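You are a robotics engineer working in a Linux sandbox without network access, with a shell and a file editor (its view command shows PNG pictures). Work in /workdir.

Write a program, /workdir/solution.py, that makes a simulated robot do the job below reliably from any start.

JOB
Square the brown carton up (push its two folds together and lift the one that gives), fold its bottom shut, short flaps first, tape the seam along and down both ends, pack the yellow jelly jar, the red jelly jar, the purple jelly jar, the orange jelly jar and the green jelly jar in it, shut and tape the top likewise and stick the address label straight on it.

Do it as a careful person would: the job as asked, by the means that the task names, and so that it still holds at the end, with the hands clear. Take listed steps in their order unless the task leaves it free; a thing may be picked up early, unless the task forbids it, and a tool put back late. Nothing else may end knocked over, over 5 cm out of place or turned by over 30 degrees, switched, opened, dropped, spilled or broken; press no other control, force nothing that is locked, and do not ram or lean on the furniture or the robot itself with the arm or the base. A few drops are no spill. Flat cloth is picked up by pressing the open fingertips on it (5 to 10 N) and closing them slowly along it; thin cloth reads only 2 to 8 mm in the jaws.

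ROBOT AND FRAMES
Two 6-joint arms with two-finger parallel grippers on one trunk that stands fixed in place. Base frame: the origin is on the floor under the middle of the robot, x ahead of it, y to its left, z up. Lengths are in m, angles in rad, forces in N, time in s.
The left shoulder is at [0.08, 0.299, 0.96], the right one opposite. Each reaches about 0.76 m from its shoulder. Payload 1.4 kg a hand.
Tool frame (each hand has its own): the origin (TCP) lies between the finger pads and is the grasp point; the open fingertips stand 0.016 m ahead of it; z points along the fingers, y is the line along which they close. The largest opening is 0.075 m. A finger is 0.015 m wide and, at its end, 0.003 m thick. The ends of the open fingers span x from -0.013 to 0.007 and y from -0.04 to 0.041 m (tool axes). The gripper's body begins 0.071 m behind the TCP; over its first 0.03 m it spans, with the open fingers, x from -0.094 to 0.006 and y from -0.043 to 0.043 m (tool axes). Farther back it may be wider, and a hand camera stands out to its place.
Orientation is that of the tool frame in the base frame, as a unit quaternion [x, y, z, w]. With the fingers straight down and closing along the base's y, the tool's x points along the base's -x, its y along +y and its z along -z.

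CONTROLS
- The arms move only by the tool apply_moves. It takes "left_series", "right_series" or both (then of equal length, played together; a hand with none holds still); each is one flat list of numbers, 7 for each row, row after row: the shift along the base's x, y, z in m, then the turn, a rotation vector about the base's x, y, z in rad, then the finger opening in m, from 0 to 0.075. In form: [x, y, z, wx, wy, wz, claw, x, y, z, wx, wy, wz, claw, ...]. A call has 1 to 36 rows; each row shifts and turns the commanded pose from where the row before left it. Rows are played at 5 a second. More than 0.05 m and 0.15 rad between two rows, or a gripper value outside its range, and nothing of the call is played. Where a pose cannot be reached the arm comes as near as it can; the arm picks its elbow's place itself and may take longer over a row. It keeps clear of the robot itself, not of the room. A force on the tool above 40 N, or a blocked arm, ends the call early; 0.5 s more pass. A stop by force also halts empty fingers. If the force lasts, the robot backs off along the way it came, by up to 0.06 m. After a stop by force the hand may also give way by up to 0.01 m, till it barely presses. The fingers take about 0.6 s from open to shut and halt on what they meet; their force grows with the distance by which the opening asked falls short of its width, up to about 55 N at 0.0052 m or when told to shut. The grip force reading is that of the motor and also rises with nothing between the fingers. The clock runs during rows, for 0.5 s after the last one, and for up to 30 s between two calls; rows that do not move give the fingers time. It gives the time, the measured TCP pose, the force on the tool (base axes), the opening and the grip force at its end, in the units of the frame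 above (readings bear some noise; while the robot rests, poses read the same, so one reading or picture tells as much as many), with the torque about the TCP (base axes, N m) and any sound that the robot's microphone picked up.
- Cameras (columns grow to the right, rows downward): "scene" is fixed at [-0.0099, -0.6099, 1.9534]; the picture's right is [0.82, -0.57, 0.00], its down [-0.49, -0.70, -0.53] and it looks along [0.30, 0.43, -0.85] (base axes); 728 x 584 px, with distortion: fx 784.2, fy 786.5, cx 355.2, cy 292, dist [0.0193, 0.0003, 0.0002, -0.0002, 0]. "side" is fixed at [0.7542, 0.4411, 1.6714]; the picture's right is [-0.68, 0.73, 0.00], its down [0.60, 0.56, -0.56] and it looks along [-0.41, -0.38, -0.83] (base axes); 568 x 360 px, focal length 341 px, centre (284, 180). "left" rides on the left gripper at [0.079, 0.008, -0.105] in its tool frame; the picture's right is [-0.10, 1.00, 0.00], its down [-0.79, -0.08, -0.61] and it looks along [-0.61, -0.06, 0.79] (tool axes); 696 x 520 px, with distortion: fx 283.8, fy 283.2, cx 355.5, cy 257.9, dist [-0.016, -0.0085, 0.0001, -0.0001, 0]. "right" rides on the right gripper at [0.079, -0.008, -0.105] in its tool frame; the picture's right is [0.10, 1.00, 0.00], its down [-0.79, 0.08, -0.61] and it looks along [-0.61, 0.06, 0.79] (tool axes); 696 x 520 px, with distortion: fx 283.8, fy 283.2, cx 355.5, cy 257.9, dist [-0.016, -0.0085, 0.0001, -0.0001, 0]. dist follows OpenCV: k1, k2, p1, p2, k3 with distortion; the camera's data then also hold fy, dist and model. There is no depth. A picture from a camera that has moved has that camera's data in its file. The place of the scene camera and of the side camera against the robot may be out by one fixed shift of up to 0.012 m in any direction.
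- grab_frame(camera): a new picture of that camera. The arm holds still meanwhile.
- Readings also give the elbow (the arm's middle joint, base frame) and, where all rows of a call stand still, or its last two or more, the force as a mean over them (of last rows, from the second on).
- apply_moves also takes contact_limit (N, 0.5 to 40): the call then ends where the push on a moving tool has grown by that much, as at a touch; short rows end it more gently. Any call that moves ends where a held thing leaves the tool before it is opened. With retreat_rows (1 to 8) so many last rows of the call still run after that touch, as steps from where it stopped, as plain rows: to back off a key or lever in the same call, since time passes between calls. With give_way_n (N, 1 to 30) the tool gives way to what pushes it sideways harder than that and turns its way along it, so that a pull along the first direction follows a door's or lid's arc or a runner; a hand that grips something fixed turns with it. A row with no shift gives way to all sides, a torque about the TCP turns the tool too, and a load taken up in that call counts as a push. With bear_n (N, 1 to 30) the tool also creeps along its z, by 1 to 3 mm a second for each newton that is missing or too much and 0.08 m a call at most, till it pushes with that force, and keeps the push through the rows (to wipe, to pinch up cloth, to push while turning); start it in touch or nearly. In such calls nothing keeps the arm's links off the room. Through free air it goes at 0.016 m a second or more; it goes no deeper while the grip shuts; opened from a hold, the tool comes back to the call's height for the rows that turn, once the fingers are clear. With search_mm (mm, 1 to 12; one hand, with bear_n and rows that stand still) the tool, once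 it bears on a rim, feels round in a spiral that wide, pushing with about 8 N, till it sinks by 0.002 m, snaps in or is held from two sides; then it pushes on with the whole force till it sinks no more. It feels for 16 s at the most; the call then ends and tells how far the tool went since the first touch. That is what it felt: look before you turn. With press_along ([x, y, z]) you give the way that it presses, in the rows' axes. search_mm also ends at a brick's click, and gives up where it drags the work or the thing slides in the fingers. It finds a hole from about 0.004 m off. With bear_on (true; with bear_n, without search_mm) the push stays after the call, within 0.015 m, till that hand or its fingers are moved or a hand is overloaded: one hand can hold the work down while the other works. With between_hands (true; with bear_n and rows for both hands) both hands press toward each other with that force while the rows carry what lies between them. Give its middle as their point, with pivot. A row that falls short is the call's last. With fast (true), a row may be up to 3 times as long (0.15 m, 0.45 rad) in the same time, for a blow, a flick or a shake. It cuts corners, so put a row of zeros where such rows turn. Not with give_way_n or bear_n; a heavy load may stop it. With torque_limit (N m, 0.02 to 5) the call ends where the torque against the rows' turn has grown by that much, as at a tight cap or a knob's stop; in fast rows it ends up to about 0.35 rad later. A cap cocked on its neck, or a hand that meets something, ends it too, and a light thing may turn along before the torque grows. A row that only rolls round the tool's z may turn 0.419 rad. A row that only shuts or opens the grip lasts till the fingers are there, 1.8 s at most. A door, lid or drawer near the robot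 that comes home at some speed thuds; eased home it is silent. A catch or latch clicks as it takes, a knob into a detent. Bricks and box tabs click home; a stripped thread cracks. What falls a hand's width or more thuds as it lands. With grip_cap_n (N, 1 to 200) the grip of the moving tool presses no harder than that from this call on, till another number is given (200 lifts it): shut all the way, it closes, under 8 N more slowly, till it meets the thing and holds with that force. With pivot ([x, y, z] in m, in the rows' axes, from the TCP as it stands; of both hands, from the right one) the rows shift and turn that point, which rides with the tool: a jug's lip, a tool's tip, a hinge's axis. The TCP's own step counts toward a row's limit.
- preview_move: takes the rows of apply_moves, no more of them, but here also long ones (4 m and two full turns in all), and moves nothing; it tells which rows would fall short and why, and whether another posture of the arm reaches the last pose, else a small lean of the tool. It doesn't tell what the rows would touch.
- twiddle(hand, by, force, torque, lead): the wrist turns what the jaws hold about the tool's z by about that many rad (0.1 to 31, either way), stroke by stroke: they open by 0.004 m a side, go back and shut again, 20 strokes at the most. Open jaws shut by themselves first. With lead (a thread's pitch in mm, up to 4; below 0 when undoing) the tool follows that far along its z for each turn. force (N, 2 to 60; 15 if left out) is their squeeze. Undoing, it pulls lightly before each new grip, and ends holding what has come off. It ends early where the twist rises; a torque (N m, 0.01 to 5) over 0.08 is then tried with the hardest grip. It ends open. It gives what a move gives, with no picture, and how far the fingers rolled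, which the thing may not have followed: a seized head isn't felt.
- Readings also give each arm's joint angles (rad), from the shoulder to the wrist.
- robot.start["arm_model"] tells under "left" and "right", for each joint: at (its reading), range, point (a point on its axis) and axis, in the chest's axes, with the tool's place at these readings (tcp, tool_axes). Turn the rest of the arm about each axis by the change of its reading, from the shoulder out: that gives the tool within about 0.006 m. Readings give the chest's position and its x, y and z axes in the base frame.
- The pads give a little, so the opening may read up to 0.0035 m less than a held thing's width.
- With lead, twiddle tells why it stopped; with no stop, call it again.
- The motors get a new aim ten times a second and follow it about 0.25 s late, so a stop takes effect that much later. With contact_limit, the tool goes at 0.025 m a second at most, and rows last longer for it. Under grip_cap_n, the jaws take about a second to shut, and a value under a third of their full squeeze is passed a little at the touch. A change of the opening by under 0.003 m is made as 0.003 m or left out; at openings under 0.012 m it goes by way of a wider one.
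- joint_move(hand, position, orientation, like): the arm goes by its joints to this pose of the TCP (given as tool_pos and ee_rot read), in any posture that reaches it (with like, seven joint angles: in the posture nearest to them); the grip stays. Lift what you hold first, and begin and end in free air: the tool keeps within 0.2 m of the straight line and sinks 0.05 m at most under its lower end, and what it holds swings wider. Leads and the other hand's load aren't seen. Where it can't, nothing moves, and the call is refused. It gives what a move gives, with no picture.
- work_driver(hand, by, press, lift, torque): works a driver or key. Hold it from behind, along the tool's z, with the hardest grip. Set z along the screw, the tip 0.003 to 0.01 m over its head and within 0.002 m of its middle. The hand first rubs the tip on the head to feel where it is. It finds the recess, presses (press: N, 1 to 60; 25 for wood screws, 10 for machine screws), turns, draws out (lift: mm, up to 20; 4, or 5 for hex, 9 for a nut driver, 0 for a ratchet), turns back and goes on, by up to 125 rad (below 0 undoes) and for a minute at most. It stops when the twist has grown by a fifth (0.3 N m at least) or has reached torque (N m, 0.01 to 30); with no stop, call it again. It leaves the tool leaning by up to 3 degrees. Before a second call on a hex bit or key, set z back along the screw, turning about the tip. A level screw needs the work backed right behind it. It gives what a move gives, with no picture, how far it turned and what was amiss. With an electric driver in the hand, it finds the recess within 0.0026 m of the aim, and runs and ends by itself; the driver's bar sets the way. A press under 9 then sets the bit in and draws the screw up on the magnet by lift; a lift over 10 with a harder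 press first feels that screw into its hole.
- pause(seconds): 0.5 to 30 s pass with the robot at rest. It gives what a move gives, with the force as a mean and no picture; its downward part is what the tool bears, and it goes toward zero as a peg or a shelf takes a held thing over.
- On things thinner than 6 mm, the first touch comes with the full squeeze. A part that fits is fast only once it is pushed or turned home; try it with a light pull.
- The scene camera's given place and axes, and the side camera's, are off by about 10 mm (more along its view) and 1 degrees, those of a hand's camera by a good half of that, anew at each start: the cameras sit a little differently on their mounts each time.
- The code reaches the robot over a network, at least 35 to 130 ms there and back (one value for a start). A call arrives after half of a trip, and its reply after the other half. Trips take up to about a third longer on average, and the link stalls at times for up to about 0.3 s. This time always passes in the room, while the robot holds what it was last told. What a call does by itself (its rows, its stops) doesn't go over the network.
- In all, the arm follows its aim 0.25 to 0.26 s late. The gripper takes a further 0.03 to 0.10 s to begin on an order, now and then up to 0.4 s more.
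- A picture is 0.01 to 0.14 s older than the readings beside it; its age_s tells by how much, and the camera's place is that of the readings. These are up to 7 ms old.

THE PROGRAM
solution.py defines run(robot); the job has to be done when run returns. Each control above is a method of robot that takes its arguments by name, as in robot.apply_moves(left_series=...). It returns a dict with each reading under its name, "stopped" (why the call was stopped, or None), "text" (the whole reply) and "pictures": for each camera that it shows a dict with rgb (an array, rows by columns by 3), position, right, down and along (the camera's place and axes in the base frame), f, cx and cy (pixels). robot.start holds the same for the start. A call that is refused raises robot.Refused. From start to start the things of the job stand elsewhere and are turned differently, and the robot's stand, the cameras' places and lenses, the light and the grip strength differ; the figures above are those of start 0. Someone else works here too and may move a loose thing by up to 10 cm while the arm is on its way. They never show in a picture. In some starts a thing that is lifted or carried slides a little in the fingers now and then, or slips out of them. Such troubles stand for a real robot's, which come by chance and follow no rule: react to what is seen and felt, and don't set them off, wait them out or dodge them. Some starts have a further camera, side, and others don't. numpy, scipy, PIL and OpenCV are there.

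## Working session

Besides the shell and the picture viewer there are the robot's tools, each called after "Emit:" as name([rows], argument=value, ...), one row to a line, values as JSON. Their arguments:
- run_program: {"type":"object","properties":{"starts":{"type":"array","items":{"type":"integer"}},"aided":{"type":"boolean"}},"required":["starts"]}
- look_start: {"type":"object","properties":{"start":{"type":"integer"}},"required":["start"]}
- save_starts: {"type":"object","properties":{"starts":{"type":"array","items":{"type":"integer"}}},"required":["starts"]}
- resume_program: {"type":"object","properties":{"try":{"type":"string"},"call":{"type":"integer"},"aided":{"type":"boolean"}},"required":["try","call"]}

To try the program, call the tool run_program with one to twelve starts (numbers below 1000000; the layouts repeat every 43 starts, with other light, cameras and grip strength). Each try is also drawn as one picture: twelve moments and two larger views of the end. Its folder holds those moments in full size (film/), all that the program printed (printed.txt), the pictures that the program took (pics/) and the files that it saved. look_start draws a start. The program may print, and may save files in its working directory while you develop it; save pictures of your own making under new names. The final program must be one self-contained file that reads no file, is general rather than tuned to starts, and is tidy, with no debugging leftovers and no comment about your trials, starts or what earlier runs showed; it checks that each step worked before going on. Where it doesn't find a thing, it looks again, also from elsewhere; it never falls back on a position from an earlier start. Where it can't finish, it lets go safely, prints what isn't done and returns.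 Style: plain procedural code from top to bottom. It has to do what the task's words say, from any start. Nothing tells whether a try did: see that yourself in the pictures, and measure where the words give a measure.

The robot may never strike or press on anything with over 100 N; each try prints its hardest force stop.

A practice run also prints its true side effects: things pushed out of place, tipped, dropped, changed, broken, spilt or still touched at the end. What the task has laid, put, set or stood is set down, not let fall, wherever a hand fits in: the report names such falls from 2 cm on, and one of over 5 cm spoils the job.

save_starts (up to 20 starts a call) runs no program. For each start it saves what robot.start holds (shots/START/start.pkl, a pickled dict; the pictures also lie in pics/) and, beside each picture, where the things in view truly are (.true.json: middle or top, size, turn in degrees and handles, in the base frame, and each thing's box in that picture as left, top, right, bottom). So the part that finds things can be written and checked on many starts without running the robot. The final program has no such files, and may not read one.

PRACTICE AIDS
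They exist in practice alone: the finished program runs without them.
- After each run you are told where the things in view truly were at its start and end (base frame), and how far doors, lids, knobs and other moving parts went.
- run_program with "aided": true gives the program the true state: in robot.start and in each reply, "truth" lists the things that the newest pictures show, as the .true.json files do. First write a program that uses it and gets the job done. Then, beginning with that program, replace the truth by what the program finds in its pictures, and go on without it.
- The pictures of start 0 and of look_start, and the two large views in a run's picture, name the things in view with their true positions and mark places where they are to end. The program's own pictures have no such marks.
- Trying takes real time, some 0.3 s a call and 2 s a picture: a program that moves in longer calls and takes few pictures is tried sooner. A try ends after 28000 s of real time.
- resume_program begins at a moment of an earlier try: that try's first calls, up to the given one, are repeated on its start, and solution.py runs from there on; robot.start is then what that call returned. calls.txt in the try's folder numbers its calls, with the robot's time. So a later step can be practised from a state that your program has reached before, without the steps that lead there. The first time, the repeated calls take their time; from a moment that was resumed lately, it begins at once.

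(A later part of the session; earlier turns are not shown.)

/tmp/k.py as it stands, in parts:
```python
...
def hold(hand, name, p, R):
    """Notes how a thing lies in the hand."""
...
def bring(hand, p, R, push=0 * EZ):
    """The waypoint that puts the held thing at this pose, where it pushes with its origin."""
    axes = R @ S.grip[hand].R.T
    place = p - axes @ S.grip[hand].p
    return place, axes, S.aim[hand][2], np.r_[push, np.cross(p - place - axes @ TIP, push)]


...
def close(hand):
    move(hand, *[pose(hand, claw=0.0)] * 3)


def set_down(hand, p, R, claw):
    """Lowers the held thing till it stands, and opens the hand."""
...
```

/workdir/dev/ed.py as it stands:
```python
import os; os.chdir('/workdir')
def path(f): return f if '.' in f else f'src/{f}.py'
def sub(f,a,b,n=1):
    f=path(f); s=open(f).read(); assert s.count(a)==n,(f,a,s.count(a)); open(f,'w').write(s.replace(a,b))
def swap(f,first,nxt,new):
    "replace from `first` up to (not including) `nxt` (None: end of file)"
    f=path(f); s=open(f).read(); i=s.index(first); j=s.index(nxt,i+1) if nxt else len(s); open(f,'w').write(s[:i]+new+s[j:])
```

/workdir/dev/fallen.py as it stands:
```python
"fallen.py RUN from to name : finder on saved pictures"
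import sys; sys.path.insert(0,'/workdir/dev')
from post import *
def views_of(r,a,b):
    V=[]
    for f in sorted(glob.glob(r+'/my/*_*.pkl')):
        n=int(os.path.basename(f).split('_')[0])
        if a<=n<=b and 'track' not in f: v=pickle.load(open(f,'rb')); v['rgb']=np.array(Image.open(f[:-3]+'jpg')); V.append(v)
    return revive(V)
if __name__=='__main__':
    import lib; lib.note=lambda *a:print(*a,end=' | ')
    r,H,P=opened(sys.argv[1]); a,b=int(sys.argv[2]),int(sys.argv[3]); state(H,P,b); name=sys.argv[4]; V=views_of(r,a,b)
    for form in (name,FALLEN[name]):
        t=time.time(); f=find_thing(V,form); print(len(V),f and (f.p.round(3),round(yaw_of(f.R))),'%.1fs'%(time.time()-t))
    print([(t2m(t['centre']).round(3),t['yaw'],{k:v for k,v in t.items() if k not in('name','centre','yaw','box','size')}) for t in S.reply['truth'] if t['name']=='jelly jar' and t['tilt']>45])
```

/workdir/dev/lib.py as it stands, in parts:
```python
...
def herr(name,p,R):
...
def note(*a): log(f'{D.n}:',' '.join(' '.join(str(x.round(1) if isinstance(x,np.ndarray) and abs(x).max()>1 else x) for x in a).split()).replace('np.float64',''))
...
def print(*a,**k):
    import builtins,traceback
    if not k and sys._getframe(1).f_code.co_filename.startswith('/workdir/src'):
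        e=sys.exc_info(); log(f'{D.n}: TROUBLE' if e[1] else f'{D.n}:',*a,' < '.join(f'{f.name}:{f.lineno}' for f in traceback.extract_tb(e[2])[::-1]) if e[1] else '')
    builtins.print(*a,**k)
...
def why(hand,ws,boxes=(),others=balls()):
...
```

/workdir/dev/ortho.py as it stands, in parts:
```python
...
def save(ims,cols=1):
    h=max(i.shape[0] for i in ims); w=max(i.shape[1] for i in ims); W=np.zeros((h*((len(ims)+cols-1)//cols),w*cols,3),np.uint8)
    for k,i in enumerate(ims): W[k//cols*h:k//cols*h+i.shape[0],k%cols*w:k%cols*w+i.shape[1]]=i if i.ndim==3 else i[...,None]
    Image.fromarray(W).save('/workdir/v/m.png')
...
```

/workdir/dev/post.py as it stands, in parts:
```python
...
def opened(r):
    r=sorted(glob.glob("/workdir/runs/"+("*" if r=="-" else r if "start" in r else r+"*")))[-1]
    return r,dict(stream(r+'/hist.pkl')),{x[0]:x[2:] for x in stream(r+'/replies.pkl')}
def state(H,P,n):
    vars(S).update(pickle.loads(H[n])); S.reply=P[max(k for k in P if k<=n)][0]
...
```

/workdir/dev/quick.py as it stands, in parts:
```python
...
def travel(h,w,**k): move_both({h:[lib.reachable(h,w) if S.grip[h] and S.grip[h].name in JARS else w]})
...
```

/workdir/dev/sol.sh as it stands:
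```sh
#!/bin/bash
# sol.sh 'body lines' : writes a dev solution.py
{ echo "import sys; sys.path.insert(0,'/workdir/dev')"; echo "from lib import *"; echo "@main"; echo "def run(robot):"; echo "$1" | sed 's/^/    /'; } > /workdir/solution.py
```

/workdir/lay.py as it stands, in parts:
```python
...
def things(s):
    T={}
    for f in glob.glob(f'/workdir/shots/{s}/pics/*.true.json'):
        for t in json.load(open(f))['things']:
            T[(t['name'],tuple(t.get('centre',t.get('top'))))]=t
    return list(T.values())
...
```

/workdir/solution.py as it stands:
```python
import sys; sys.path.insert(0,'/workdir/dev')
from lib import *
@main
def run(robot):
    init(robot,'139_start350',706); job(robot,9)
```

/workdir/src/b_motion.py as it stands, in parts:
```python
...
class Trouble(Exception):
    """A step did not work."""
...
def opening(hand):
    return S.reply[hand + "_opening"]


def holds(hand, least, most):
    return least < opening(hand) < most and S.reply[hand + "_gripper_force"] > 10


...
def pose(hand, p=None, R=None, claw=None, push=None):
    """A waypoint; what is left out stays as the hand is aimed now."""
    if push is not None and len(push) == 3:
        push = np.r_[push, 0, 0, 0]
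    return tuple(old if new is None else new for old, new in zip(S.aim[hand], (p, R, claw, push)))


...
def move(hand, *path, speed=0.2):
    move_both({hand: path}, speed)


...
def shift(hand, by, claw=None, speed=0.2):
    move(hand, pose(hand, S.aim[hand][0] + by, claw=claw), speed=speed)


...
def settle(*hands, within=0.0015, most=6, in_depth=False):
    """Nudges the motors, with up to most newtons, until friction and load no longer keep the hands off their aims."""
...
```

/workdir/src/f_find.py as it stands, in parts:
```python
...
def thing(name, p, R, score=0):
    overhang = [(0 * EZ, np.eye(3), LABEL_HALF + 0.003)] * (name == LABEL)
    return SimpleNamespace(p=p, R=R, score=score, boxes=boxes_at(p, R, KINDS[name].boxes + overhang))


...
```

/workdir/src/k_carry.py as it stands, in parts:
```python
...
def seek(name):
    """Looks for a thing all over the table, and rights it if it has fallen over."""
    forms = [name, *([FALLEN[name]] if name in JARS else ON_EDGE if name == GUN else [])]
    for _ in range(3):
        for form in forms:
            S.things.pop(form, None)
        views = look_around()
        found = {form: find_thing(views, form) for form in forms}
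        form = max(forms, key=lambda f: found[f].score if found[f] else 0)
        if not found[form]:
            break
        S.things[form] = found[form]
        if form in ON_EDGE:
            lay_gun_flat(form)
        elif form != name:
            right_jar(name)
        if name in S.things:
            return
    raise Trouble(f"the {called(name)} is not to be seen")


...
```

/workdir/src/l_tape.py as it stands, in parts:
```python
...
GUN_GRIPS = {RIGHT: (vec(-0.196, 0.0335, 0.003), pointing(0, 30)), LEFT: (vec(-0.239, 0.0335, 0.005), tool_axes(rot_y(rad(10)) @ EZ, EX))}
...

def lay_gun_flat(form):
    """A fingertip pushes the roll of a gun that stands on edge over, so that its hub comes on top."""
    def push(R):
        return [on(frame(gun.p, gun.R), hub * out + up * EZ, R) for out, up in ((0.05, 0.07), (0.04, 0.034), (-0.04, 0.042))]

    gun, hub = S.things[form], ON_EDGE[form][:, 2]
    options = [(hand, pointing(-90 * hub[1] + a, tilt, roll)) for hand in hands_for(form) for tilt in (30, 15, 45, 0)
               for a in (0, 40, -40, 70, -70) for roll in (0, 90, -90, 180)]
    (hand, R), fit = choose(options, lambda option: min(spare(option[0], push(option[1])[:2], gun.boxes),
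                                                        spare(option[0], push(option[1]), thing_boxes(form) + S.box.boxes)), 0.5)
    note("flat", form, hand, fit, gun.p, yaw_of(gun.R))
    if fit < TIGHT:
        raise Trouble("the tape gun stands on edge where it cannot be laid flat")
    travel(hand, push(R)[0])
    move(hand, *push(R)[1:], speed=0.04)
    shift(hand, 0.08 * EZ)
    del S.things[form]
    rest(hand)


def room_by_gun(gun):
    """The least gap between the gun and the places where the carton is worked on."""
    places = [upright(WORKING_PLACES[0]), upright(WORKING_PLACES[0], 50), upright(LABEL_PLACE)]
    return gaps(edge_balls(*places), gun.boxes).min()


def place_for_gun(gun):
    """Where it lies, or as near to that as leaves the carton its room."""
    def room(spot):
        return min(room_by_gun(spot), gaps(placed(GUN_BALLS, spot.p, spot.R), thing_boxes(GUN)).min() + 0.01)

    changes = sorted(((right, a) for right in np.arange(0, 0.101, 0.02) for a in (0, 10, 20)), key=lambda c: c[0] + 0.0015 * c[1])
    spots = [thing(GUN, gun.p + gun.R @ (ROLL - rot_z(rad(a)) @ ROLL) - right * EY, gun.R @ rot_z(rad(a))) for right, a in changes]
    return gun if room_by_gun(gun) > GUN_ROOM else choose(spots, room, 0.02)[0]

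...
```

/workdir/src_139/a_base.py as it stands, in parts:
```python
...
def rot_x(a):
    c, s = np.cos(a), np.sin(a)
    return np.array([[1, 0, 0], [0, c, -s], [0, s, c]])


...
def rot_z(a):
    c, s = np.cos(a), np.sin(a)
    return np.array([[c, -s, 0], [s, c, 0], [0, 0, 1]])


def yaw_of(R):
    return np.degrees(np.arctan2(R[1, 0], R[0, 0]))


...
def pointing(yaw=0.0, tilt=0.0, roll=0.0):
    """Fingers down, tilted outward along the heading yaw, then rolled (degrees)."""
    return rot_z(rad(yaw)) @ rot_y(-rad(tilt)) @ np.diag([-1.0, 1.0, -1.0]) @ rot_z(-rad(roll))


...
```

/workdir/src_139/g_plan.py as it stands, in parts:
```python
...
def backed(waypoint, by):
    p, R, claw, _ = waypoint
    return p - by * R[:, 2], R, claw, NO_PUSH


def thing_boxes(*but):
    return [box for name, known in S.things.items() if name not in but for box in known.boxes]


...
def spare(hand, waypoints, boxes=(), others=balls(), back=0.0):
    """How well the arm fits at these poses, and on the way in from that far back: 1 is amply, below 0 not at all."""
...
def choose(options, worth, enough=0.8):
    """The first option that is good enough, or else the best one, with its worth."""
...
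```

```bash
cd /workdir; head -30 runs/140_start350/log.txt | cut -c1-220; ls runs/140_start350/my | head -70 | tr '\n' ' '
```

```text
706: STEP 9 shutting and taping the top 999 1201
710: tape gun 0.11 0.35
750: tape gun 0.27 0.4
750: gun on its roll 0.72 0.78
750: gun over the table's edge 0.82 0.78
750: gun on its roller 0.71 0.78
750: flat gun over the table's edge right 0.9689110867544601 [ 0.412 -0.417 0.792] 11.110684894395245
794: tape gun 0.19 0.32
794: gun on its roll 0.14 0.22
794: gun over the table's edge 0.21 0.22
794: gun on its roller 0.15 0.22
794: TROUBLE shut and tape: the tape gun is not to be seen seek:60 < see_thing:87 < approach:107 < take_gun:88 < put_gun_back:106 < shut_and_tape:117 < persist:63
804: see 0.66 (0.423,0.024) t-0 y-118 s90 [86 91 55 51] | err[1 0 3] y-0.3 s-1 t90 bt53 ft52 lb90 lt88 rt88 rw88
807: see 0.66 (0.423,0.024) t-0 y-118 s91 [86 86 55 51] | err[1 0 3] y-0.3 s-1 t90 bt53 ft52 lb90 lt88 rt88 rw88
847: tape gun 0.18 0.31
847: gun on its roll 0.13 0.22
847: gun over the table's edge 0.2 0.22
847: gun on its roller 0.17 0.23
847: TROUBLE shut and tape: the tape gun is not to be seen seek:60 < approach:104 < take_gun:88 < put_gun_back:106 < shut_and_tape:117 < persist:63
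857: see 0.68 (0.422,0.025) t-0 y-118 s91 [90 91 55 51] | err[0 -1 3] y-0.4 s-1 t90 bt53 ft52 lb90 lt88 rt88 rw88
860: see 0.66 (0.422,0.024) t-0 y-118 s91 [86 86 55 51] | err[1 -1 3] y-0.5 s-1 t90 bt53 ft52 lb90 lt88 rt88 rw88
900: tape gun 0.19 0.32
900: gun on its roll 0.15 0.24
900: gun over the table's edge 0.11 0.27
900: gun on its roller 0.17 0.22
900: TROUBLE shut and tape: the tape gun is not to be seen seek:60 < approach:104 < take_gun:88 < put_gun_back:106 < shut_and_tape:117 < persist:63
910: see 0.65 (0.422,0.024) t-0 y-118 s90 [89 90 55 52] | err[0 -1 3] y-0.1 s-1 t90 bt53 ft52 lb90 lt88 rt88 rw88
913: see 0.65 (0.422,0.024) t-0 y-118 s91 [86 86 55 52] | err[1 0 3] y-0.2 s-1 t90 bt53 ft52 lb90 lt88 rt88 rw88
953: tape gun 0.19 0.32
953: gun on its roll 0.13 0.24
1000_right.jpg 1000_right.pkl 1003_right.jpg 1003_right.pkl 1006_scene.jpg 1006_scene.pkl 1014_left.jpg 1014_left.pkl 1015_right.jpg 1015_right.pkl 1016_scene.jpg 1016_scene.pkl 1016_track.pkl 1017_left.jpg 1017_left.pkl 1018_right.jpg 1018_right.pkl 1019_scene.jpg 1019_scene.pkl 1019_track.pkl 1043_left.jpg 1043_left.pkl 1044_right.jpg 1044_right.pkl 1045_scene.jpg 1045_scene.pkl 1045_track.pkl 1057_left.jpg 1057_left.pkl 1058_right.jpg 1058_right.pkl 1059_scene.jpg 1059_scene.pkl 1059_track.pkl 1062_right.jpg 1062_right.pkl 1065_right.jpg 1065_right.pkl 1068_right.jpg 1068_right.pkl 1071_right.jpg 1071_right.pkl 1074_right.jpg 1074_right.pkl 1077_right.jpg 1077_right.pkl 1080_scene.jpg 1080_scene.pkl 1088_left.jpg 1088_left.pkl 1089_right.jpg 1089_right.pkl 1090_scene.jpg 1090_scene.pkl 1090_track.pkl 1091_left.jpg 1091_left.pkl 1092_right.jpg 1092_right.pkl 1093_scene.jpg 1093_scene.pkl 1093_track.pkl 1118_left.jpg 1118_left.pkl 1119_right.jpg 1119_right.pkl 1120_scene.jpg 1120_scene.pkl 1120_track.pkl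 1130_left.jpg 
```

```bash
cd /workdir; python3 - <<'E'
from PIL import Image
r='runs/140_start350/my/'
import glob
ims=[Image.open(r+n) for n in ('750_scene.jpg','794_scene.jpg')]
ims=[i.crop((250,250,728,584)).resize((717,501)) for i in ims]
m=Image.new('RGB',(1434,501)); [m.paste(i,(717*k,0)) for k,i in enumerate(ims)]; m.save('v/m.png')
E
python3 dev/post.py 140_start350 750 757
```

```text
751 travel L[-161 -237 149] e[-1 0 -2] r1 F[0 1 0] o75 R[359 160 21] e[0 -1 0] r0 F[4 -2 -1] o0 | err[-1 -1 3] y0.8 s-1 t90 bt53 lt88 rt88 rw88
752 lay_gun_flat L[-161 -237 150] e[-1 1 -1] r1 F[0 0 0] o75 R[429 215 -7] e[-1 -2 0] r0 F[1 -2 0] o0 | err[-1 -1 3] y0.8 s-1 t90 bt53 ft52 lb90 lt88
753 lay_gun_flat R[428 218 68] e[-3 1 -6] r0 F[1 -3 -2] o0 | err[-1 -1 3] y0.8 s-1 t90 bb90 bt53 ft52 lb90 lt88 thud
754 travel R[333 17 151] e[2 4 0] r1 F[1 2 1] o75 | err[-1 -1 3] y0.8 s-1 t90 bt53 ft52 lb90 lt88 rt88 rw88 thud
755 travel L[-313 -299 96] e[-1 1 1] r1 F[0 1 2] o75 | err[-1 -1 3] y0.8 s-1 t90 bt53 ft52 lt88 rt88 rw88
```

View /workdir/v/m.png

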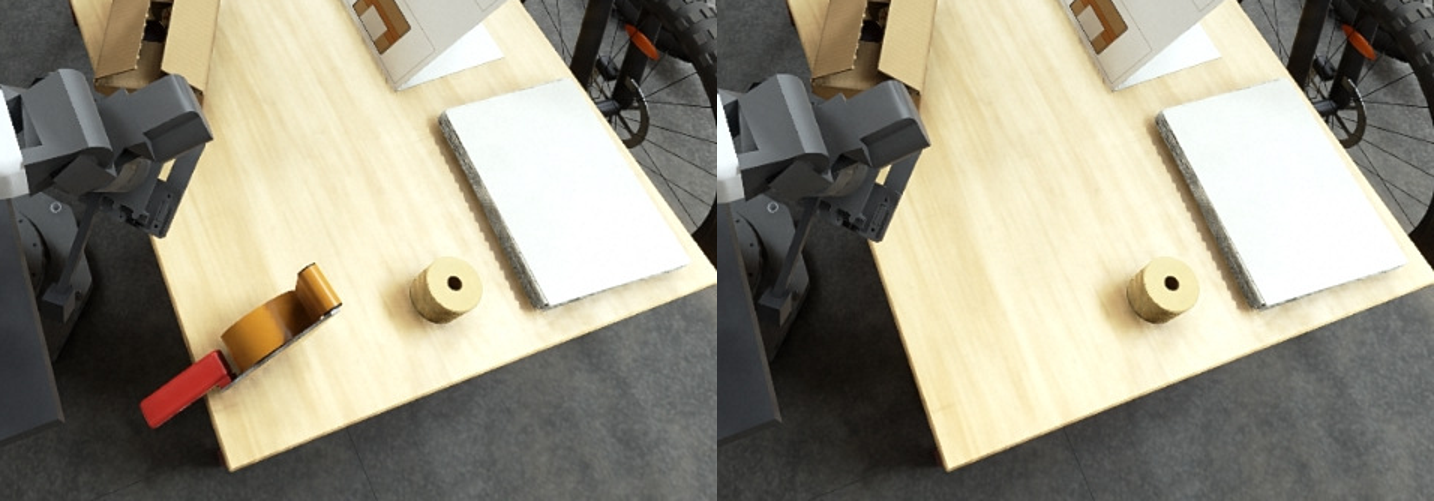

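```bash
cd /workdir; python3 - <<'E'
import sys,re; sys.path.insert(0,'dev')
from ed import *
s=open('src/l_tape.py').read()
a=s.index('def lay_gun_flat'); b=s.index('def room_by_gun')
new='''def lay_gun_flat(form):
    """Takes a gun that stands on edge by its handle, and leans it so far over at its place that it comes to lie flat."""
    def grip(p, R, tilt):
        return p + R @ GUN_GRIPS[RIGHT][0] * (1, 1, 1), R @ rot_x(-rad(roll)) @ pointing(0, tilt), 0.06, NO_PUSH

    def fit(tilt):
        return min(spare(RIGHT, [grip(*at, tilt)], thing_boxes(form) + S.box.boxes, back=0.06) for at in (standing, leaning))

    roll, gun, place = 90 * np.sign(ON_EDGE[form][2, 1]), S.things[form], S.gun_place
    standing, axes = (gun.p - gun.R @ ON_EDGE[form] @ ROLL, gun.R @ ON_EDGE[form]), place.R @ rot_x(rad(roll / 3))
    lowest = min((points @ axes[2]).min() for points, _ in GUN_EDGES)
    leaning = vec(*place.p[:2], S.table + 0.006 - lowest), axes
    tilt, worth = choose((0, 15, -15, 30, -30), fit)
    note("flat", form, tilt, worth, gun.p, yaw_of(gun.R))
    if worth < TIGHT:
        raise Trouble("the tape gun stands on edge where it cannot be gripped")
    travel(RIGHT, backed(grip(*standing, tilt), 0.07))
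    move(RIGHT, grip(*standing, tilt), speed=0.05)
    settle(RIGHT)
    close(RIGHT)
    note("edge grip", opening(RIGHT), herr(GUN, *standing))
    if not holds(RIGHT, 0.015, 0.045):
        raise Trouble("the right hand has no hold of the tape gun")
    hold(RIGHT, GUN, *standing)
    del S.things[form]
    shift(RIGHT, 0.1 * EZ, speed=0.1)
    travel(RIGHT, bring(RIGHT, leaning[0] + 0.07 * EZ, axes))
    set_down(RIGHT, *leaning, 0.06)
    S.things[GUN] = place
    move(RIGHT, pose(RIGHT, S.aim[RIGHT][0] - 0.015 * EZ), speed=0.03)
    move(RIGHT, backed(S.aim[RIGHT], 0.07), speed=0.04)


'''.replace(" * (1, 1, 1)","")
open('src/l_tape.py','w').write(s[:a]+new+s[b:])
sub('k_carry',"ON_EDGE if name == GUN else []","ON_EDGE if name == GUN and S.gun_place else []")
E
cat > /tmp/onedge.py <<'E'
import sys; sys.path.insert(0,'/workdir/dev')
from fallen import *
import lib; lib.note=lambda *a:print(*a,end=' | ')
r,H,P=opened('140_start350')
lib.travel=lambda h,g:(print('travel',h,g[0].round(3),why(h,[g],S.box.boxes)),S.aim.__setitem__(h,g))
lib.move=lambda h,*g,**k:(print('move',h,[x[0].round(3) for x in g], why(h,g,S.box.boxes)),S.aim.__setitem__(h,g[-1]))
lib.where=lambda h:S.aim[h][:2]; lib.settle=lambda *a,**k:None; lib.holds=lambda *a:True
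for form in ON_EDGE:
    state(H,P,750); S.things.pop(GUN,None)
    S.things[form]=thing(form,vec(0.412,-0.417,0.792)+(0.08*EX if 'edge' not in form else 0),rot_z(rad(11)))
    lay_gun_flat(form); print()
E
python3 /tmp/onedge.py; grep -n "def circle" -A6 src/e_see.py; grep -n "def box_edges" -A14 src/e_see.py
```

```text
flat gun on its roll 15 -4.517555821631461 [ 0.492 -0.417  0.792] 11.0 | 72:def circle(middle, radius, count=24):
73-    a = np.linspace(0, 2 * np.pi, count, endpoint=False)
74-    return middle + radius * np.column_stack([np.cos(a), np.sin(a), 0 * a]), np.column_stack([-np.sin(a), np.cos(a), 0 * a])
75-
76-
77-def drum(middle, radius, half_height):
78-    """Boxes that fill an upright cylinder."""
66:def box_edges(boxes, sides=2):
67-    count = 4 * len(ALONG_EDGE) * sides
68-    return (np.vstack([m + (EDGE_POINTS[:count] * half) @ A.T for m, A, half in boxes]),
69-            np.vstack([EDGE_WAYS[:count] @ A.T for _, A, _ in boxes]))
70-
71-
72-def circle(middle, radius, count=24):
73-    a = np.linspace(0, 2 * np.pi, count, endpoint=False)
74-    return middle + radius * np.column_stack([np.cos(a), np.sin(a), 0 * a]), np.column_stack([-np.sin(a), np.cos(a), 0 * a])
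75-
76-
77-def drum(middle, radius, half_height):
78-    """Boxes that fill an upright cylinder."""
79-    return [(middle, rot_z(a), vec(0.92 * radius, 0.38 * radius, half_height)) for a in np.arange(4) * np.pi / 4]
80-Traceback (most recent call last):
  File "/tmp/onedge.py", line 11, in <module>
    lay_gun_flat(form); print()
    ~~~~~~~~~~~~^^^^^^
  File "/workdir/src/l_tape.py", line 66, in lay_gun_flat
    raise Trouble("the tape gun stands on edge where it cannot be gripped")
lib.Trouble: the tape gun stands on edge where it cannot be gripped
```

```bash
cd /workdir; cat > /tmp/onedge2.py <<'E'
import sys; sys.path.insert(0,'/workdir/dev')
from fallen import *
r,H,P=opened('140_start350'); state(H,P,750); S.things.pop(GUN,None); place=S.gun_place
for form in ON_EDGE:
  gun=thing(form,vec(0.412,-0.417,0.792)+(0.08*EX if 'edge' not in form else 0),rot_z(rad(11)))
  roll=90*np.sign(ON_EDGE[form][2,1])
  grip=lambda p,R,tilt:(p + R @ GUN_GRIPS[RIGHT][0], R @ rot_x(-rad(roll)) @ pointing(0, tilt), 0.06, NO_PUSH)
  standing=(gun.p - gun.R @ ON_EDGE[form] @ ROLL, gun.R @ ON_EDGE[form])
  print(form,roll,grip(*standing,0)[0])
  for tilt in (-30,-15,0,15,30):
    o=[why(RIGHT,[grip(*standing,tilt)],S.box.boxes)]
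    for lean in (1/3,0.45,0.55):
      axes=place.R@rot_x(rad(roll*lean)); lowest=min((points @ axes[2]).min() for points,_ in GUN_EDGES)
      o.append(why(RIGHT,[grip(vec(*place.p[:2],S.table+0.006-lowest),axes,tilt)],S.box.boxes))
    print('  ',tilt,' || '.join(o))
E
python3 /tmp/onedge2.py
```

```text
gun on its roll -90.0 [ 0.396 -0.433  0.781]
   -30 r0.59j3 || r-0.72j3 T20#45 || r-0.63j3 || r-0.57j3
   -15 r0.94j3 || r-0.56j3 || r-0.46j3 || r-0.39j3
   0 r0.95j2 || r-0.07j3 || r0.13j3 || r0.24j3
   15 r0.71j2 || r0.47j4 || r0.63j4 || r0.76j4
   30 r0.51j2 || r0.43j4 || r0.60j4 || r0.75j4
gun over the table's edge -90.0 [ 0.321 -0.432  0.761]
   -30 r0.90j2 T8#26 || r-0.72j3 T20#45 || r-0.63j3 || r-0.57j3
   -15 r0.67j2 T9#26 || r-0.56j3 || r-0.46j3 || r-0.39j3
   0 r0.47j2 T10#26 || r-0.07j3 || r0.13j3 || r0.24j3
   15 r0.31j2 T10#24 || r0.47j4 || r0.63j4 || r0.76j4
   30 r0.21j2 T-26#24 R19#21 || r0.43j4 || r0.60j4 || r0.75j4
gun on its roller 90.0 [ 0.404 -0.437  0.755]
   -30 r0.26j3 T3#29 || r-0.66j3 T4#35 || r-0.56j3 T7#35 || r-0.49j3 T12#35
   -15 r0.64j3 T2#26 || r-0.47j3 T8#35 || r-0.35j3 T18#35 || r-0.15j3
   0 r1.00j3 T2#26 || r0.18j3 T17#33 || r0.37jS T31#33 || r0.48jS
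   15 r0.97j2 T3#26 || r0.46j4 T17#33 B2#21 || r0.64j4 T32#33 || r0.80j4
   30 r0.73j2 T4#26 || r0.47j4 T16#33 B6#21 || r0.65j4 T30#33 || r0.82j4
```

```bash
cd /workdir; python3 - <<'E'
import sys,re; sys.path.insert(0,'dev')
from ed import *
sub('l_tape',"place.R @ rot_x(rad(roll / 3))","place.R @ rot_x(rad(0.42 * roll))")
sub('l_tape',"choose((0, 15, -15, 30, -30), fit)","choose((15, 5, 25), fit)")
E
sed -i 's/S.things.pop(GUN,None)$/[S.things.pop(k,None) for k in (GUN,*ON_EDGE)]/' /tmp/onedge.py; python3 /tmp/onedge.py; dev/sol.sh "init(robot,'139_start350',706); D.quiet=False; S.attempt=1; put_gun_back(); rest(RIGHT); look(SCENE)"
```

```text
flat gun on its roll 15 1 [ 0.492 -0.417  0.792] 11.0 | travel right [ 0.355 -0.441  0.837] r0.66j2
move right [array([ 0.396, -0.433,  0.781])] r0.71j2
move right [array([ 0.396, -0.433,  0.781]), array([ 0.396, -0.433,  0.781]), array([ 0.396, -0.433,  0.781])] r0.71j2 | r0.71j2 | r0.71j2
edge grip 0.075 h[77  -1 -16]r[73  47 -14] | move right [array([ 0.396, -0.433,  0.881])] r0.87j2
travel right [ 0.47  -0.28   0.883] r0.48j3
move right [array([ 0.47 , -0.28 ,  0.825])] r0.59j4
move right [array([ 0.47 , -0.28 ,  0.811])] r0.59j4 T13#56
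down [0. 0. 0.] [2.1 0.6 0.1] h[157  67 141]r[174 152  54] | move right [array([ 0.47 , -0.28 ,  0.811]), array([ 0.47 , -0.28 ,  0.811]), array([ 0.47 , -0.28 ,  0.811]), array([ 0.47 , -0.28 ,  0.811]), array([ 0.47 , -0.28 ,  0.811])] r0.59j4 | r0.59j4 | r0.59j4 | r0.59j4 | r0.59j4
move right [array([ 0.47 , -0.28 ,  0.796])] r0.59j4
move right [array([ 0.457, -0.335,  0.837])] r0.39j3

flat gun over the table's edge 15 1 [ 0.412 -0.417  0.792] 11.0 | travel right [ 0.269 -0.442  0.807] r0.29j2
move right [array([ 0.321, -0.432,  0.761])] r0.31j2 T10#24
move right [array([ 0.321, -0.432,  0.761]), array([ 0.321, -0.432,  0.761]), array([ 0.321, -0.432,  0.761])] r0.31j2 T10#24 | r0.31j2 T10#24 | r0.31j2 T10#24
edge grip 0.075 h[2 -3 -1]r[2 -4  1] | move right [array([ 0.321, -0.432,  0.861])] r0.44j2
travel right [ 0.47  -0.28   0.883] r0.48j3
move right [array([ 0.47 , -0.28 ,  0.825])] r0.59j4
move right [array([ 0.47 , -0.28 ,  0.811])] r0.59j4 T13#56
down [0. 0. 0.] [2.1 0.6 0.1] h[157  67 141]r[174 152  54] | move right [array([ 0.47 , -0.28 ,  0.811]), array([ 0.47 , -0.28 ,  0.811]), array([ 0.47 , -0.28 ,  0.811]), array([ 0.47 , -0.28 ,  0.811]), array([ 0.47 , -0.28 ,  0.811])] r0.59j4 | r0.59j4 | r0.59j4 | r0.59j4 | r0.59j4
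move right [array([ 0.47 , -0.28 ,  0.796])] r0.59j4
move right [array([ 0.457, -0.335,  0.837])] r0.39j3

flat gun on its roller 15 1 [ 0.492 -0.417  0.792] 11.0 | travel right [ 0.378 -0.442  0.82 ] r0.94j2
move right [array([ 0.404, -0.437,  0.755])] r0.97j2 T3#26
move right [array([ 0.404, -0.437,  0.755]), array([ 0.404, -0.437,  0.755]), array([ 0.404, -0.437,  0.755])] r0.97j2 T3#26 | r0.97j2 T3#26 | r0.97j2 T3#26
edge grip 0.075 h[76  2 16]r[82 -23  14] | move right [array([ 0.404, -0.437,  0.855])] r0.98j3
travel right [ 0.471 -0.284  0.861] r0.59j4
move right [array([ 0.471, -0.284,  0.803])] r0.59j4 T29#46
move right [array([ 0.471, -0.284,  0.789])] r0.59j4 T6#48
down [0. 0. 0.] [2.1 0.6 0.1] h[157 139 -47]r[174  108 -110] | move right [array([ 0.471, -0.284,  0.789]), array([ 0.471, -0.284,  0.789]), array([ 0.471, -0.284,  0.789]), array([ 0.471, -0.284,  0.789]), array([ 0.471, -0.284,  0.789])] r0.59j4 | r0.59j4 | r0.59j4 T26#33 | r0.59j4 T26#33 | r0.59j4 T26#33
move right [array([ 0.471, -0.284,  0.774])] r0.59j4 T1#26 B18#21
move right [array([ 0.447, -0.233,  0.816])] r0.60j4 B6#11
```

Emit:
resume_program(try="139_start350", call=706, aided=true)

```text
start 350: the program ran to its end; ended at 1114 s after 80 calls; force stops 0; side effects: none; picture: runs/141_start350/film.png
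truly, at the start (base frame, m): jelly jar middle [0.404, 0.309, 0.772], turned -67.0 degrees; brown carton inside top [0.45, 0.135, 0.818], turned -90.0 degrees; jelly jar middle [0.388, 0.486, 0.772], turned -109.0 degrees; jelly jar middle [0.435, 0.399, 0.772], turned 92.0 degrees; jelly jar middle [0.544, -0.376, 0.772], turned -138.0 degrees; jelly jar middle [0.374, -0.433, 0.772], turned 126.0 degrees; address label middle [0.59, 0.355, 0.815], turned -90.0 degrees; red tape gun middle [0.539, -0.253, 0.769], turned 5.0 degrees; parcel twine middle [0.66, -0.44, 0.778], turned -90.0 degrees; brown carton right bottom flap middle [0.41, -0.05, 0.744], turned to -0.0 degrees (shut 90.0, open 0.0)
truly, at the end (base frame, m): brown carton middle [0.505, -0.01, 0.792], turned -118.0 degrees; jelly jar middle [0.461, 0.098, 0.78], turned -167.0 degrees; jelly jar middle [0.422, 0.034, 0.776], turned -41.0 degrees; jelly jar middle [0.459, -0.03, 0.779], turned -62.0 degrees; jelly jar middle [0.494, 0.039, 0.779], turned -58.0 degrees; address label middle [0.59, 0.355, 0.815], turned -90.0 degrees; brown carton back top flap middle [0.395, 0.045, 0.866], turned to 52.7 degrees (shut 90.0, open 0.0); brown carton right wall middle [0.384, -0.074, 0.792], turned to 88.2 degrees (shut 90.0, open 0.0); brown carton right top flap middle [0.401, -0.04, 0.84], turned to 88.4 degrees (shut 90.0, open 0.0); brown carton left top flap middle [0.472, 0.089, 0.84], turned to 88.4 degrees (shut 90.0, open 0.0); brown carton back wall middle [0.368, 0.059, 0.792], turned to 91.8 degrees (shut 90.0, open 0.0); brown carton left wall middle [0.489, 0.123, 0.792], turned to 88.2 degrees (shut 90.0, open 0.0); brown carton front top flap middle [0.479, 0.005, 0.866], turned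 to 52.5 degrees (shut 90.0, open 0.0); red tape gun middle [0.541, -0.257, 0.769], turned 4.0 degrees; label feeder middle [0.616, 0.355, 0.777], turned -90.0 degrees
truly, parts that move: brown carton right bottom flap turns from 90 (shut) to 0 (open) degrees: -0 at the start, -0 to 89.7 on the way, 89.7 at the end; brown carton back top flap turns from 90 (shut) to 0 (open) degrees: 52.7 at the start, 52.7 to 52.7 on the way, 52.7 at the end; brown carton right wall turns from 90 (shut) to 0 (open) degrees: 88.2 at the start, 88.2 to 88.2 on the way, 88.2 at the end; brown carton right top flap turns from 90 (shut) to 0 (open) degrees: 88.4 at the start, 88.4 to 88.4 on the way, 88.4 at the end; brown carton left top flap turns from 90 (shut) to 0 (open) degrees: 88.4 at the start, 88.4 to 88.4 on the way, 88.4 at the end; brown carton back wall turns from 90 (shut) to 0 (open) degrees: 91.8 at the start, 91.8 to 91.8 on the way, 91.8 at the end; brown carton left wall turns from 90 (shut) to 0 (open) degrees: 88.2 at the start, 88.2 to 88.2 on the way, 88.2 at the end; brown carton front top flap turns from 90 (shut) to 0 (open) degrees: 52.5 at the start, 52.5 to 52.5 on the way, 52.5 at the end
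```

```bash
cd /workdir; grep -v "travel" runs/141_start350/log.txt | cut -c1-170 | head -50; rm -rf runs/14[01]_*/pics runs/139_*/pics
```

```text
710: tape gun 0.12 0.35
750: tape gun 0.26 0.4
750: gun on its roll 0.72 0.77
750: gun over the table's edge 0.81 0.77
750: gun on its roller 0.71 0.77
750: flat gun over the table's edge 15 1 [ 0.412 -0.417 0.791] 11.25398928526458
#752 [1069] lay_gun_flat R[0.317 -0.432 0.761] e[-4 -1 0] r1 F[-2 0 2] o60 g0
#753 [1070] settle R[0.32 -0.433 0.76 ] e[-1 -1 -1] r0 F[-2 0 1] o60 g0
#754 [1071] settle R[0.321 -0.432 0.759] e[0 0 -1] r1 F[-1 -1 0] o60 g0
#755 [1072] settle R[0.322 -0.432 0.76 ] e[1 0 -1] r0 F[-1 1 1] o60 g0
#756 [1074] close R[0.322 -0.431 0.76 ] e[1 1 -1] r0 F[-1 0 0] o34 g50
756: edge grip 0.0339 h[-7 -6 -1]r[-5 -7 -4]
#757 [1075] lay_gun_flat R[0.323 -0.429 0.858] e[2 3 -2] r1 F[0 0 -8] o34 g50
#759 [1079] set_down R[0.472 -0.284 0.824] e[1 -5 0] r1 F[0 -1 -3] o34 g50
#760 [1080] settle R[0.47 -0.28 0.821] e[-1 0 -3] r1 F[-2 0 -3] o34 g50
#761 [1081] settle R[0.47 -0.279 0.823] e[-1 0 -1] r0 F[1 -2 -5] o34 g50
#762 [1082] set_down R[0.472 -0.279 0.815] e[2 0 5] r1 F[-2 0 -2] o34 g50
762: down [-2.1 -0.3 -4.7] [-1.6 -0.1 -1.9] h[-11 5 -3]r[ 6 -47 -4]
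#763 [1084] set_down R[0.471 -0.278 0.812] e[0 1 1] r1 F[0 0 0] o60 g1
#764 [1085] lay_gun_flat R[0.467 -0.278 0.797] e[-3 2 1] r1 F[-2 1 -1] o60 g0
#765 [1088] lay_gun_flat R[0.455 -0.33 0.833] e[-3 5 -3] r1 F[-1 1 -1] o60 g0
769: tape gun 0.88 0.73
769: thing tape gun h[0 0 1]r[3 -2 1]
#770 [1094] take_gun R[0.463 -0.29 0.77 ] e[-2 2 2] r0 F[-2 -1 0] o55 g0
#771 [1095] settle R[0.463 -0.291 0.767] e[-2 0 -1] r0 F[-1 1 0] o55 g0
#772 [1096] settle R[0.468 -0.292 0.77 ] e[3 -1 1] r0 F[-1 -1 0] o55 g0
#773 [1097] settle R[0.468 -0.292 0.77 ] e[3 -1 1] r0 F[0 0 0] o55 g0
#774 [1098] settle R[0.465 -0.292 0.767] e[0 0 -1] r0 F[0 1 0] o55 g0
#775 [1100] close R[0.465 -0.292 0.767] e[0 0 -1] r0 F[-1 0 0] o22 g50
#776 [1101] take_gun R[0.463 -0.292 0.849] e[-2 0 -8] r1 F[-1 -1 -5] o22 g50
#778 [1104] set_down R[0.468 -0.277 0.778] e[-1 -2 -1] r0 F[0 -1 -2] o22 g50
#779 [1104] settle R[0.468 -0.276 0.778] e[-2 -1 -1] r0 F[-1 0 -4] o22 g50
#780 [1105] settle R[0.468 -0.275 0.779] e[-1 0 0] r0 F[-1 0 -3] o22 g50
#781 [1107] set_down R[0.471 -0.276 0.767] e[2 0 2] r0 F[-2 -1 -3] o22 g50
781: down [-1.9 0.3 -1.8] [-1.9 -0.6 -2.9] h[0 -2 4]r[ 0 0 -10]
#782 [1108] set_down R[0.471 -0.276 0.766] e[2 -1 2] r0 F[0 0 0] o50 g0
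#783 [1110] put_gun_back R[0.435 -0.277 0.825] e[4 2 1] r1 F[2 2 -3] o50 g0
end 786 1114
```

```bash
cd /workdir; dev/sol.sh "job(robot)"; python3 dev/dry.py | tail -2 | cut -c1-60; cp -r src src_142; python3 - <<'E'
for n in (378,382,384,387,389,391,394,397,400,403,406,409): print(n,n%43,end='; ')
E
```

```text
end 0 905
travel.l[r0.04 ] travel.r[r0.04 ] together.l[r0.11 ] togethe
378 34; 382 38; 384 40; 387 0; 389 2; 391 4; 394 7; 397 10; 400 13; 403 16; 406 19; 409 22; 
```

Emit:
run_program(starts=[378,382,384,387,389,391,394,397,400,403,406,409], aided=true)

```text
start 378: the program ran to its end; ended at 1503 s after 945 calls; force stops 0; side effects: none; picture: runs/142_start378/film.png
truly, at the start (base frame, m): brown carton middle [0.4, 0.048, 0.743], turned -109.0 degrees; jelly jar middle [0.625, 0.21, 0.772], turned -7.0 degrees; brown carton inside top [0.357, 0.062, 0.82], turned -109.0 degrees; jelly jar middle [0.356, 0.357, 0.772], turned 75.0 degrees; jelly jar middle [0.371, 0.535, 0.772], turned 155.0 degrees; jelly jar middle [0.406, -0.455, 0.772], turned -54.0 degrees; jelly jar middle [0.4, -0.371, 0.772], turned -110.0 degrees; address label middle [0.58, 0.36, 0.815], turned -96.0 degrees; red tape gun middle [0.485, -0.212, 0.769], turned 11.0 degrees; brown carton right top flap middle [0.421, -0.155, 0.745], turned to 0.3 degrees (shut 90.0, open 0.0); brown carton right wall middle [0.341, -0.127, 0.744], turned to 2.0 degrees (shut 90.0, open 0.0); parcel twine middle [0.61, -0.44, 0.778], turned -90.0 degrees; brown carton right bottom flap middle [0.26, -0.1, 0.744], turned to -0.0 degrees (shut 90.0, open 0.0); brown carton back top flap middle [0.436, -0.123, 0.751], turned to 0.2 degrees (shut 90.0, open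 0.0); brown carton back wall middle [0.352, -0.094, 0.751], turned to 178.0 degrees (shut 90.0, open 0.0); gift tag box middle [0.57, 0.585, 0.755], turned -82.0 degrees
truly, at the end (base frame, m): brown carton middle [0.512, -0.118, 0.792], turned -164.0 degrees; jelly jar middle [0.557, -0.01, 0.78], turned 110.0 degrees; brown carton inside top [0.491, -0.044, 0.748], turned -164.0 degrees; jelly jar middle [0.414, -0.052, 0.78], turned 79.0 degrees; jelly jar middle [0.486, -0.029, 0.776], turned -45.0 degrees; jelly jar middle [0.465, -0.096, 0.779], turned 68.0 degrees; jelly jar middle [0.541, -0.075, 0.78], turned 9.0 degrees; address label middle [0.481, -0.019, 0.845], turned -74.0 degrees; brown carton right top flap middle [0.417, -0.064, 0.839], turned to 89.9 degrees (shut 90.0, open 0.0); brown carton right wall middle [0.381, -0.076, 0.792], turned to 88.3 degrees (shut 90.0, open 0.0); brown carton front top flap middle [0.501, -0.081, 0.843], turned to 89.9 degrees (shut 90.0, open 0.0); red tape gun middle [0.518, -0.187, 0.769], turned -6.0 degrees; brown carton back top flap middle [0.476, -0.008, 0.843], turned to 90.2 degrees (shut 90.0, open 0.0); brown carton back wall middle [0.465, 0.029, 0.792], turned to 91.7 degrees (shut 90.0, open 0.0); label feeder middle [0.605, 0.357, 0.777], turned -96.0 degrees; brown carton left top flap middle [0.56, -0.025, 0.839], turned to 89.9 degrees (shut 90.0, open 0.0)
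truly, parts that move: brown carton right top flap turns from 90 (shut) to 0 (open) degrees: 0.3 at the start, -0.1 to 109.7 on the way, 89.9 at the end; brown carton right wall turns from 90 (shut) to 0 (open) degrees: 2 at the start, 2 to 94.3 on the way, 88.3 at the end; brown carton right bottom flap turns from 90 (shut) to 0 (open) degrees: -0 at the start, -1.5 to 106.1 on the way, 89.7 at the end; brown carton back top flap turns from 90 (shut) to 0 (open) degrees: 0.2 at the start, -6.5 to 90.3 on the way, 90.2 at the end; brown carton back wall turns from 90 (shut) to 0 (open) degrees: 178 at the start, 70.3 to 178 on the way, 91.7 at the end; brown carton left bottom flap turns from 90 (shut) to 0 (open) degrees: 0 at the start, 0 to 100.6 on the way, 89.7 at the end; brown carton left wall turns from 90 (shut) to 0 (open) degrees: 2 at the start, 2 to 109.7 on the way, 88.3 at the end; brown carton front bottom flap turns from 90 (shut) to 0 (open) degrees: 0 at the start, -10.4 to 90.3 on the way, 90 at the end
square carton: the tape gun has been moved

start 382: the program ran to its end; ended at 1301 s after 862 calls; force stops 0; side effects: none; picture: runs/142_start382/film.png
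truly, at the start (base frame, m): brown carton middle [0.495, 0.135, 0.742], turned -90.0 degrees; jelly jar middle [0.417, 0.36, 0.772], turned 142.0 degrees; brown carton inside top [0.45, 0.135, 0.818], turned -90.0 degrees; jelly jar middle [0.391, 0.519, 0.772], turned 54.0 degrees; jelly jar middle [0.467, 0.465, 0.772], turned -90.0 degrees; jelly jar middle [0.546, -0.446, 0.772], turned 9.0 degrees; jelly jar middle [0.383, -0.441, 0.772], turned 174.0 degrees; address label middle [0.59, 0.355, 0.815], turned -90.0 degrees; brown carton back bottom flap middle [0.406, -0.015, 0.751], turned to 0.0 degrees (shut 90.0, open 0.0); brown carton right bottom flap middle [0.41, -0.05, 0.744], turned to -0.0 degrees (shut 90.0, open 0.0); brown carton back wall middle [0.495, -0.015, 0.751], turned to 178.0 degrees (shut 90.0, open 0.0); brown carton front bottom flap middle [0.406, 0.135, 0.742], turned to 0.0 degrees (shut 90.0, open 0.0); brown carton left bottom flap middle [0.41, 0.17, 0.748], turned to 0.0 degrees (shut 90.0, open 0.0); brown carton back top flap middle [0.584, -0.015, 0.751], turned to 0.0 degrees (shut 90.0, open 0.0); brown carton left wall middle [0.495, 0.17, 0.748], turned to 2.0 degrees (shut 90.0, open 0.0); red tape gun middle [0.539, -0.253, 0.769], turned 5.0 degrees
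truly, at the end (base frame, m): brown carton middle [0.51, -0.1, 0.792], turned -162.0 degrees; jelly jar middle [0.555, 0.009, 0.78], turned -29.0 degrees; brown carton inside top [0.487, -0.027, 0.748], turned -162.0 degrees; jelly jar middle [0.411, -0.037, 0.78], turned 20.0 degrees; jelly jar middle [0.479, -0.012, 0.776], turned 48.0 degrees; jelly jar middle [0.472, -0.077, 0.779], turned 34.0 degrees; jelly jar middle [0.54, -0.057, 0.78], turned -54.0 degrees; address label middle [0.485, -0.001, 0.845], turned -71.0 degrees; brown carton right top flap middle [0.414, -0.049, 0.839], turned to 89.9 degrees (shut 90.0, open 0.0); brown carton right wall middle [0.378, -0.062, 0.792], turned to 88.4 degrees (shut 90.0, open 0.0); brown carton front top flap middle [0.499, -0.064, 0.843], turned to 90.2 degrees (shut 90.0, open 0.0); brown carton back top flap middle [0.471, 0.008, 0.843], turned to 90.2 degrees (shut 90.0, open 0.0); red tape gun middle [0.553, -0.254, 0.769], turned 7.0 degrees; brown carton back wall middle [0.459, 0.045, 0.792], turned to 91.6 degrees (shut 90.0, open 0.0); brown carton left top flap middle [0.555, -0.006, 0.839], turned to 89.9 degrees (shut 90.0, open 0.0); brown carton back bottom flap middle [0.471, 0.008, 0.742], turned to 90.0 degrees (shut 90.0, open 0.0)
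truly, parts that move: brown carton back bottom flap turns from 90 (shut) to 0 (open) degrees: 0 at the start, -12.8 to 90.3 on the way, 90 at the end; brown carton right bottom flap turns from 90 (shut) to 0 (open) degrees: -0 at the start, -1.6 to 109.3 on the way, 89.7 at the end; brown carton back wall turns from 90 (shut) to 0 (open) degrees: 178 at the start, 69.3 to 178 on the way, 91.6 at the end; brown carton front bottom flap turns from 90 (shut) to 0 (open) degrees: 0 at the start, -9.8 to 90.3 on the way, 90 at the end; brown carton left bottom flap turns from 90 (shut) to 0 (open) degrees: 0 at the start, 0 to 108.9 on the way, 89.7 at the end; brown carton back top flap turns from 90 (shut) to 0 (open) degrees: 0 at the start, -9.5 to 90.3 on the way, 90.2 at the end; brown carton left wall turns from 90 (shut) to 0 (open) degrees: 2 at the start, 2 to 110.7 on the way, 88.4 at the end; brown carton left top flap turns from 90 (shut) to 0 (open) degrees: 0 at the start, -1.1 to 104.9 on the way, 89.9 at the end

start 384: the program ran to its end; ended at 1311 s after 895 calls; force stops 0; side effects: none; picture: runs/142_start384/film.png
truly, at the start (base frame, m): brown carton middle [0.475, 0.12, 0.742], turned -67.0 degrees; jelly jar middle [0.42, 0.307, 0.772], turned -162.0 degrees; brown carton inside top [0.434, 0.103, 0.818], turned -67.0 degrees; jelly jar middle [0.399, 0.503, 0.772], turned 148.0 degrees; jelly jar middle [0.566, 0.455, 0.772], turned 82.0 degrees; jelly jar middle [0.397, -0.393, 0.772], turned -84.0 degrees; jelly jar middle [0.555, -0.406, 0.772], turned 73.0 degrees; address label middle [0.628, 0.342, 0.815], turned -89.0 degrees; brown carton left bottom flap middle [0.383, 0.119, 0.748], turned to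 0.0 degrees (shut 90.0, open 0.0); brown carton back bottom flap middle [0.452, -0.052, 0.751], turned to 0.0 degrees (shut 90.0, open 0.0); brown carton front bottom flap middle [0.393, 0.086, 0.742], turned to 0.0 degrees (shut 90.0, open 0.0); brown carton left wall middle [0.461, 0.153, 0.748], turned to 2.0 degrees (shut 90.0, open 0.0); brown carton right bottom flap middle [0.469, -0.083, 0.744], turned to -0.0 degrees (shut 90.0, open 0.0); brown carton left top flap middle [0.539, 0.186, 0.748], turned to 0.0 degrees (shut 90.0, open 0.0); brown carton back wall middle [0.533, -0.018, 0.751], turned to 178.0 degrees (shut 90.0, open 0.0); brown carton right wall middle [0.547, -0.05, 0.744], turned to 2.0 degrees (shut 90.0, open 0.0)
truly, at the end (base frame, m): brown carton middle [0.522, -0.092, 0.792], turned -156.0 degrees; brown carton inside top [0.491, -0.022, 0.748], turned -156.0 degrees; jelly jar middle [0.472, -0.078, 0.779], turned 52.0 degrees; jelly jar middle [0.544, -0.046, 0.779], turned 108.0 degrees; address label middle [0.477, 0.0, 0.845], turned -66.0 degrees; brown carton right top flap middle [0.421, -0.052, 0.839], turned to 89.9 degrees (shut 90.0, open 0.0); brown carton right wall middle [0.387, -0.068, 0.792], turned to 88.1 degrees (shut 90.0, open 0.0); brown carton front top flap middle [0.507, -0.057, 0.843], turned to 90.0 degrees (shut 90.0, open 0.0); red tape gun middle [0.539, -0.231, 0.769], turned 11.0 degrees; brown carton back wall middle [0.456, 0.047, 0.792], turned to 91.9 degrees (shut 90.0, open 0.0); brown carton back top flap middle [0.472, 0.012, 0.843], turned to 90.2 degrees (shut 90.0, open 0.0); brown carton front bottom flap middle [0.507, -0.057, 0.742], turned to 90.0 degrees (shut 90.0, open 0.0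); brown carton left top flap middle [0.557, 0.006, 0.839], turned to 89.9 degrees (shut 90.0, open 0.0); brown carton back bottom flap middle [0.472, 0.012, 0.742], turned to 90.0 degrees (shut 90.0, open 0.0); label feeder middle [0.654, 0.343, 0.777], turned -89.0 degrees
truly, parts that move: brown carton left bottom flap turns from 90 (shut) to 0 (open) degrees: 0 at the start, 0 to 99.8 on the way, 89.7 at the end; brown carton back bottom flap turns from 90 (shut) to 0 (open) degrees: 0 at the start, -13.1 to 90.3 on the way, 90 at the end; brown carton front bottom flap turns from 90 (shut) to 0 (open) degrees: 0 at the start, -9.1 to 90.3 on the way, 90 at the end; brown carton left wall turns from 90 (shut) to 0 (open) degrees: 2 at the start, 2 to 110 on the way, 88.1 at the end; brown carton right bottom flap turns from 90 (shut) to 0 (open) degrees: -0 at the start, -0.1 to 104.8 on the way, 89.7 at the end; brown carton left top flap turns from 90 (shut) to 0 (open) degrees: 0 at the start, -0.5 to 103.2 on the way, 89.9 at the end; brown carton back wall turns from 90 (shut) to 0 (open) degrees: 178 at the start, 70 to 178 on the way, 91.9 at the end; brown carton right wall turns from 90 (shut) to 0 (open) degrees: 2 at the start, 2 to 110 on the way, 88.1 at the end
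pack jar: a move was stopped (stopped in row 5 (left hand): the held thing left the tool; the commanded pose is now the measured one)
pack jar: the orange jar is no longer between the fingers

start 387: the program ran to its end; ended at 1279 s after 844 calls; force stops 0; side effects: none; picture: runs/142_start387/film.png
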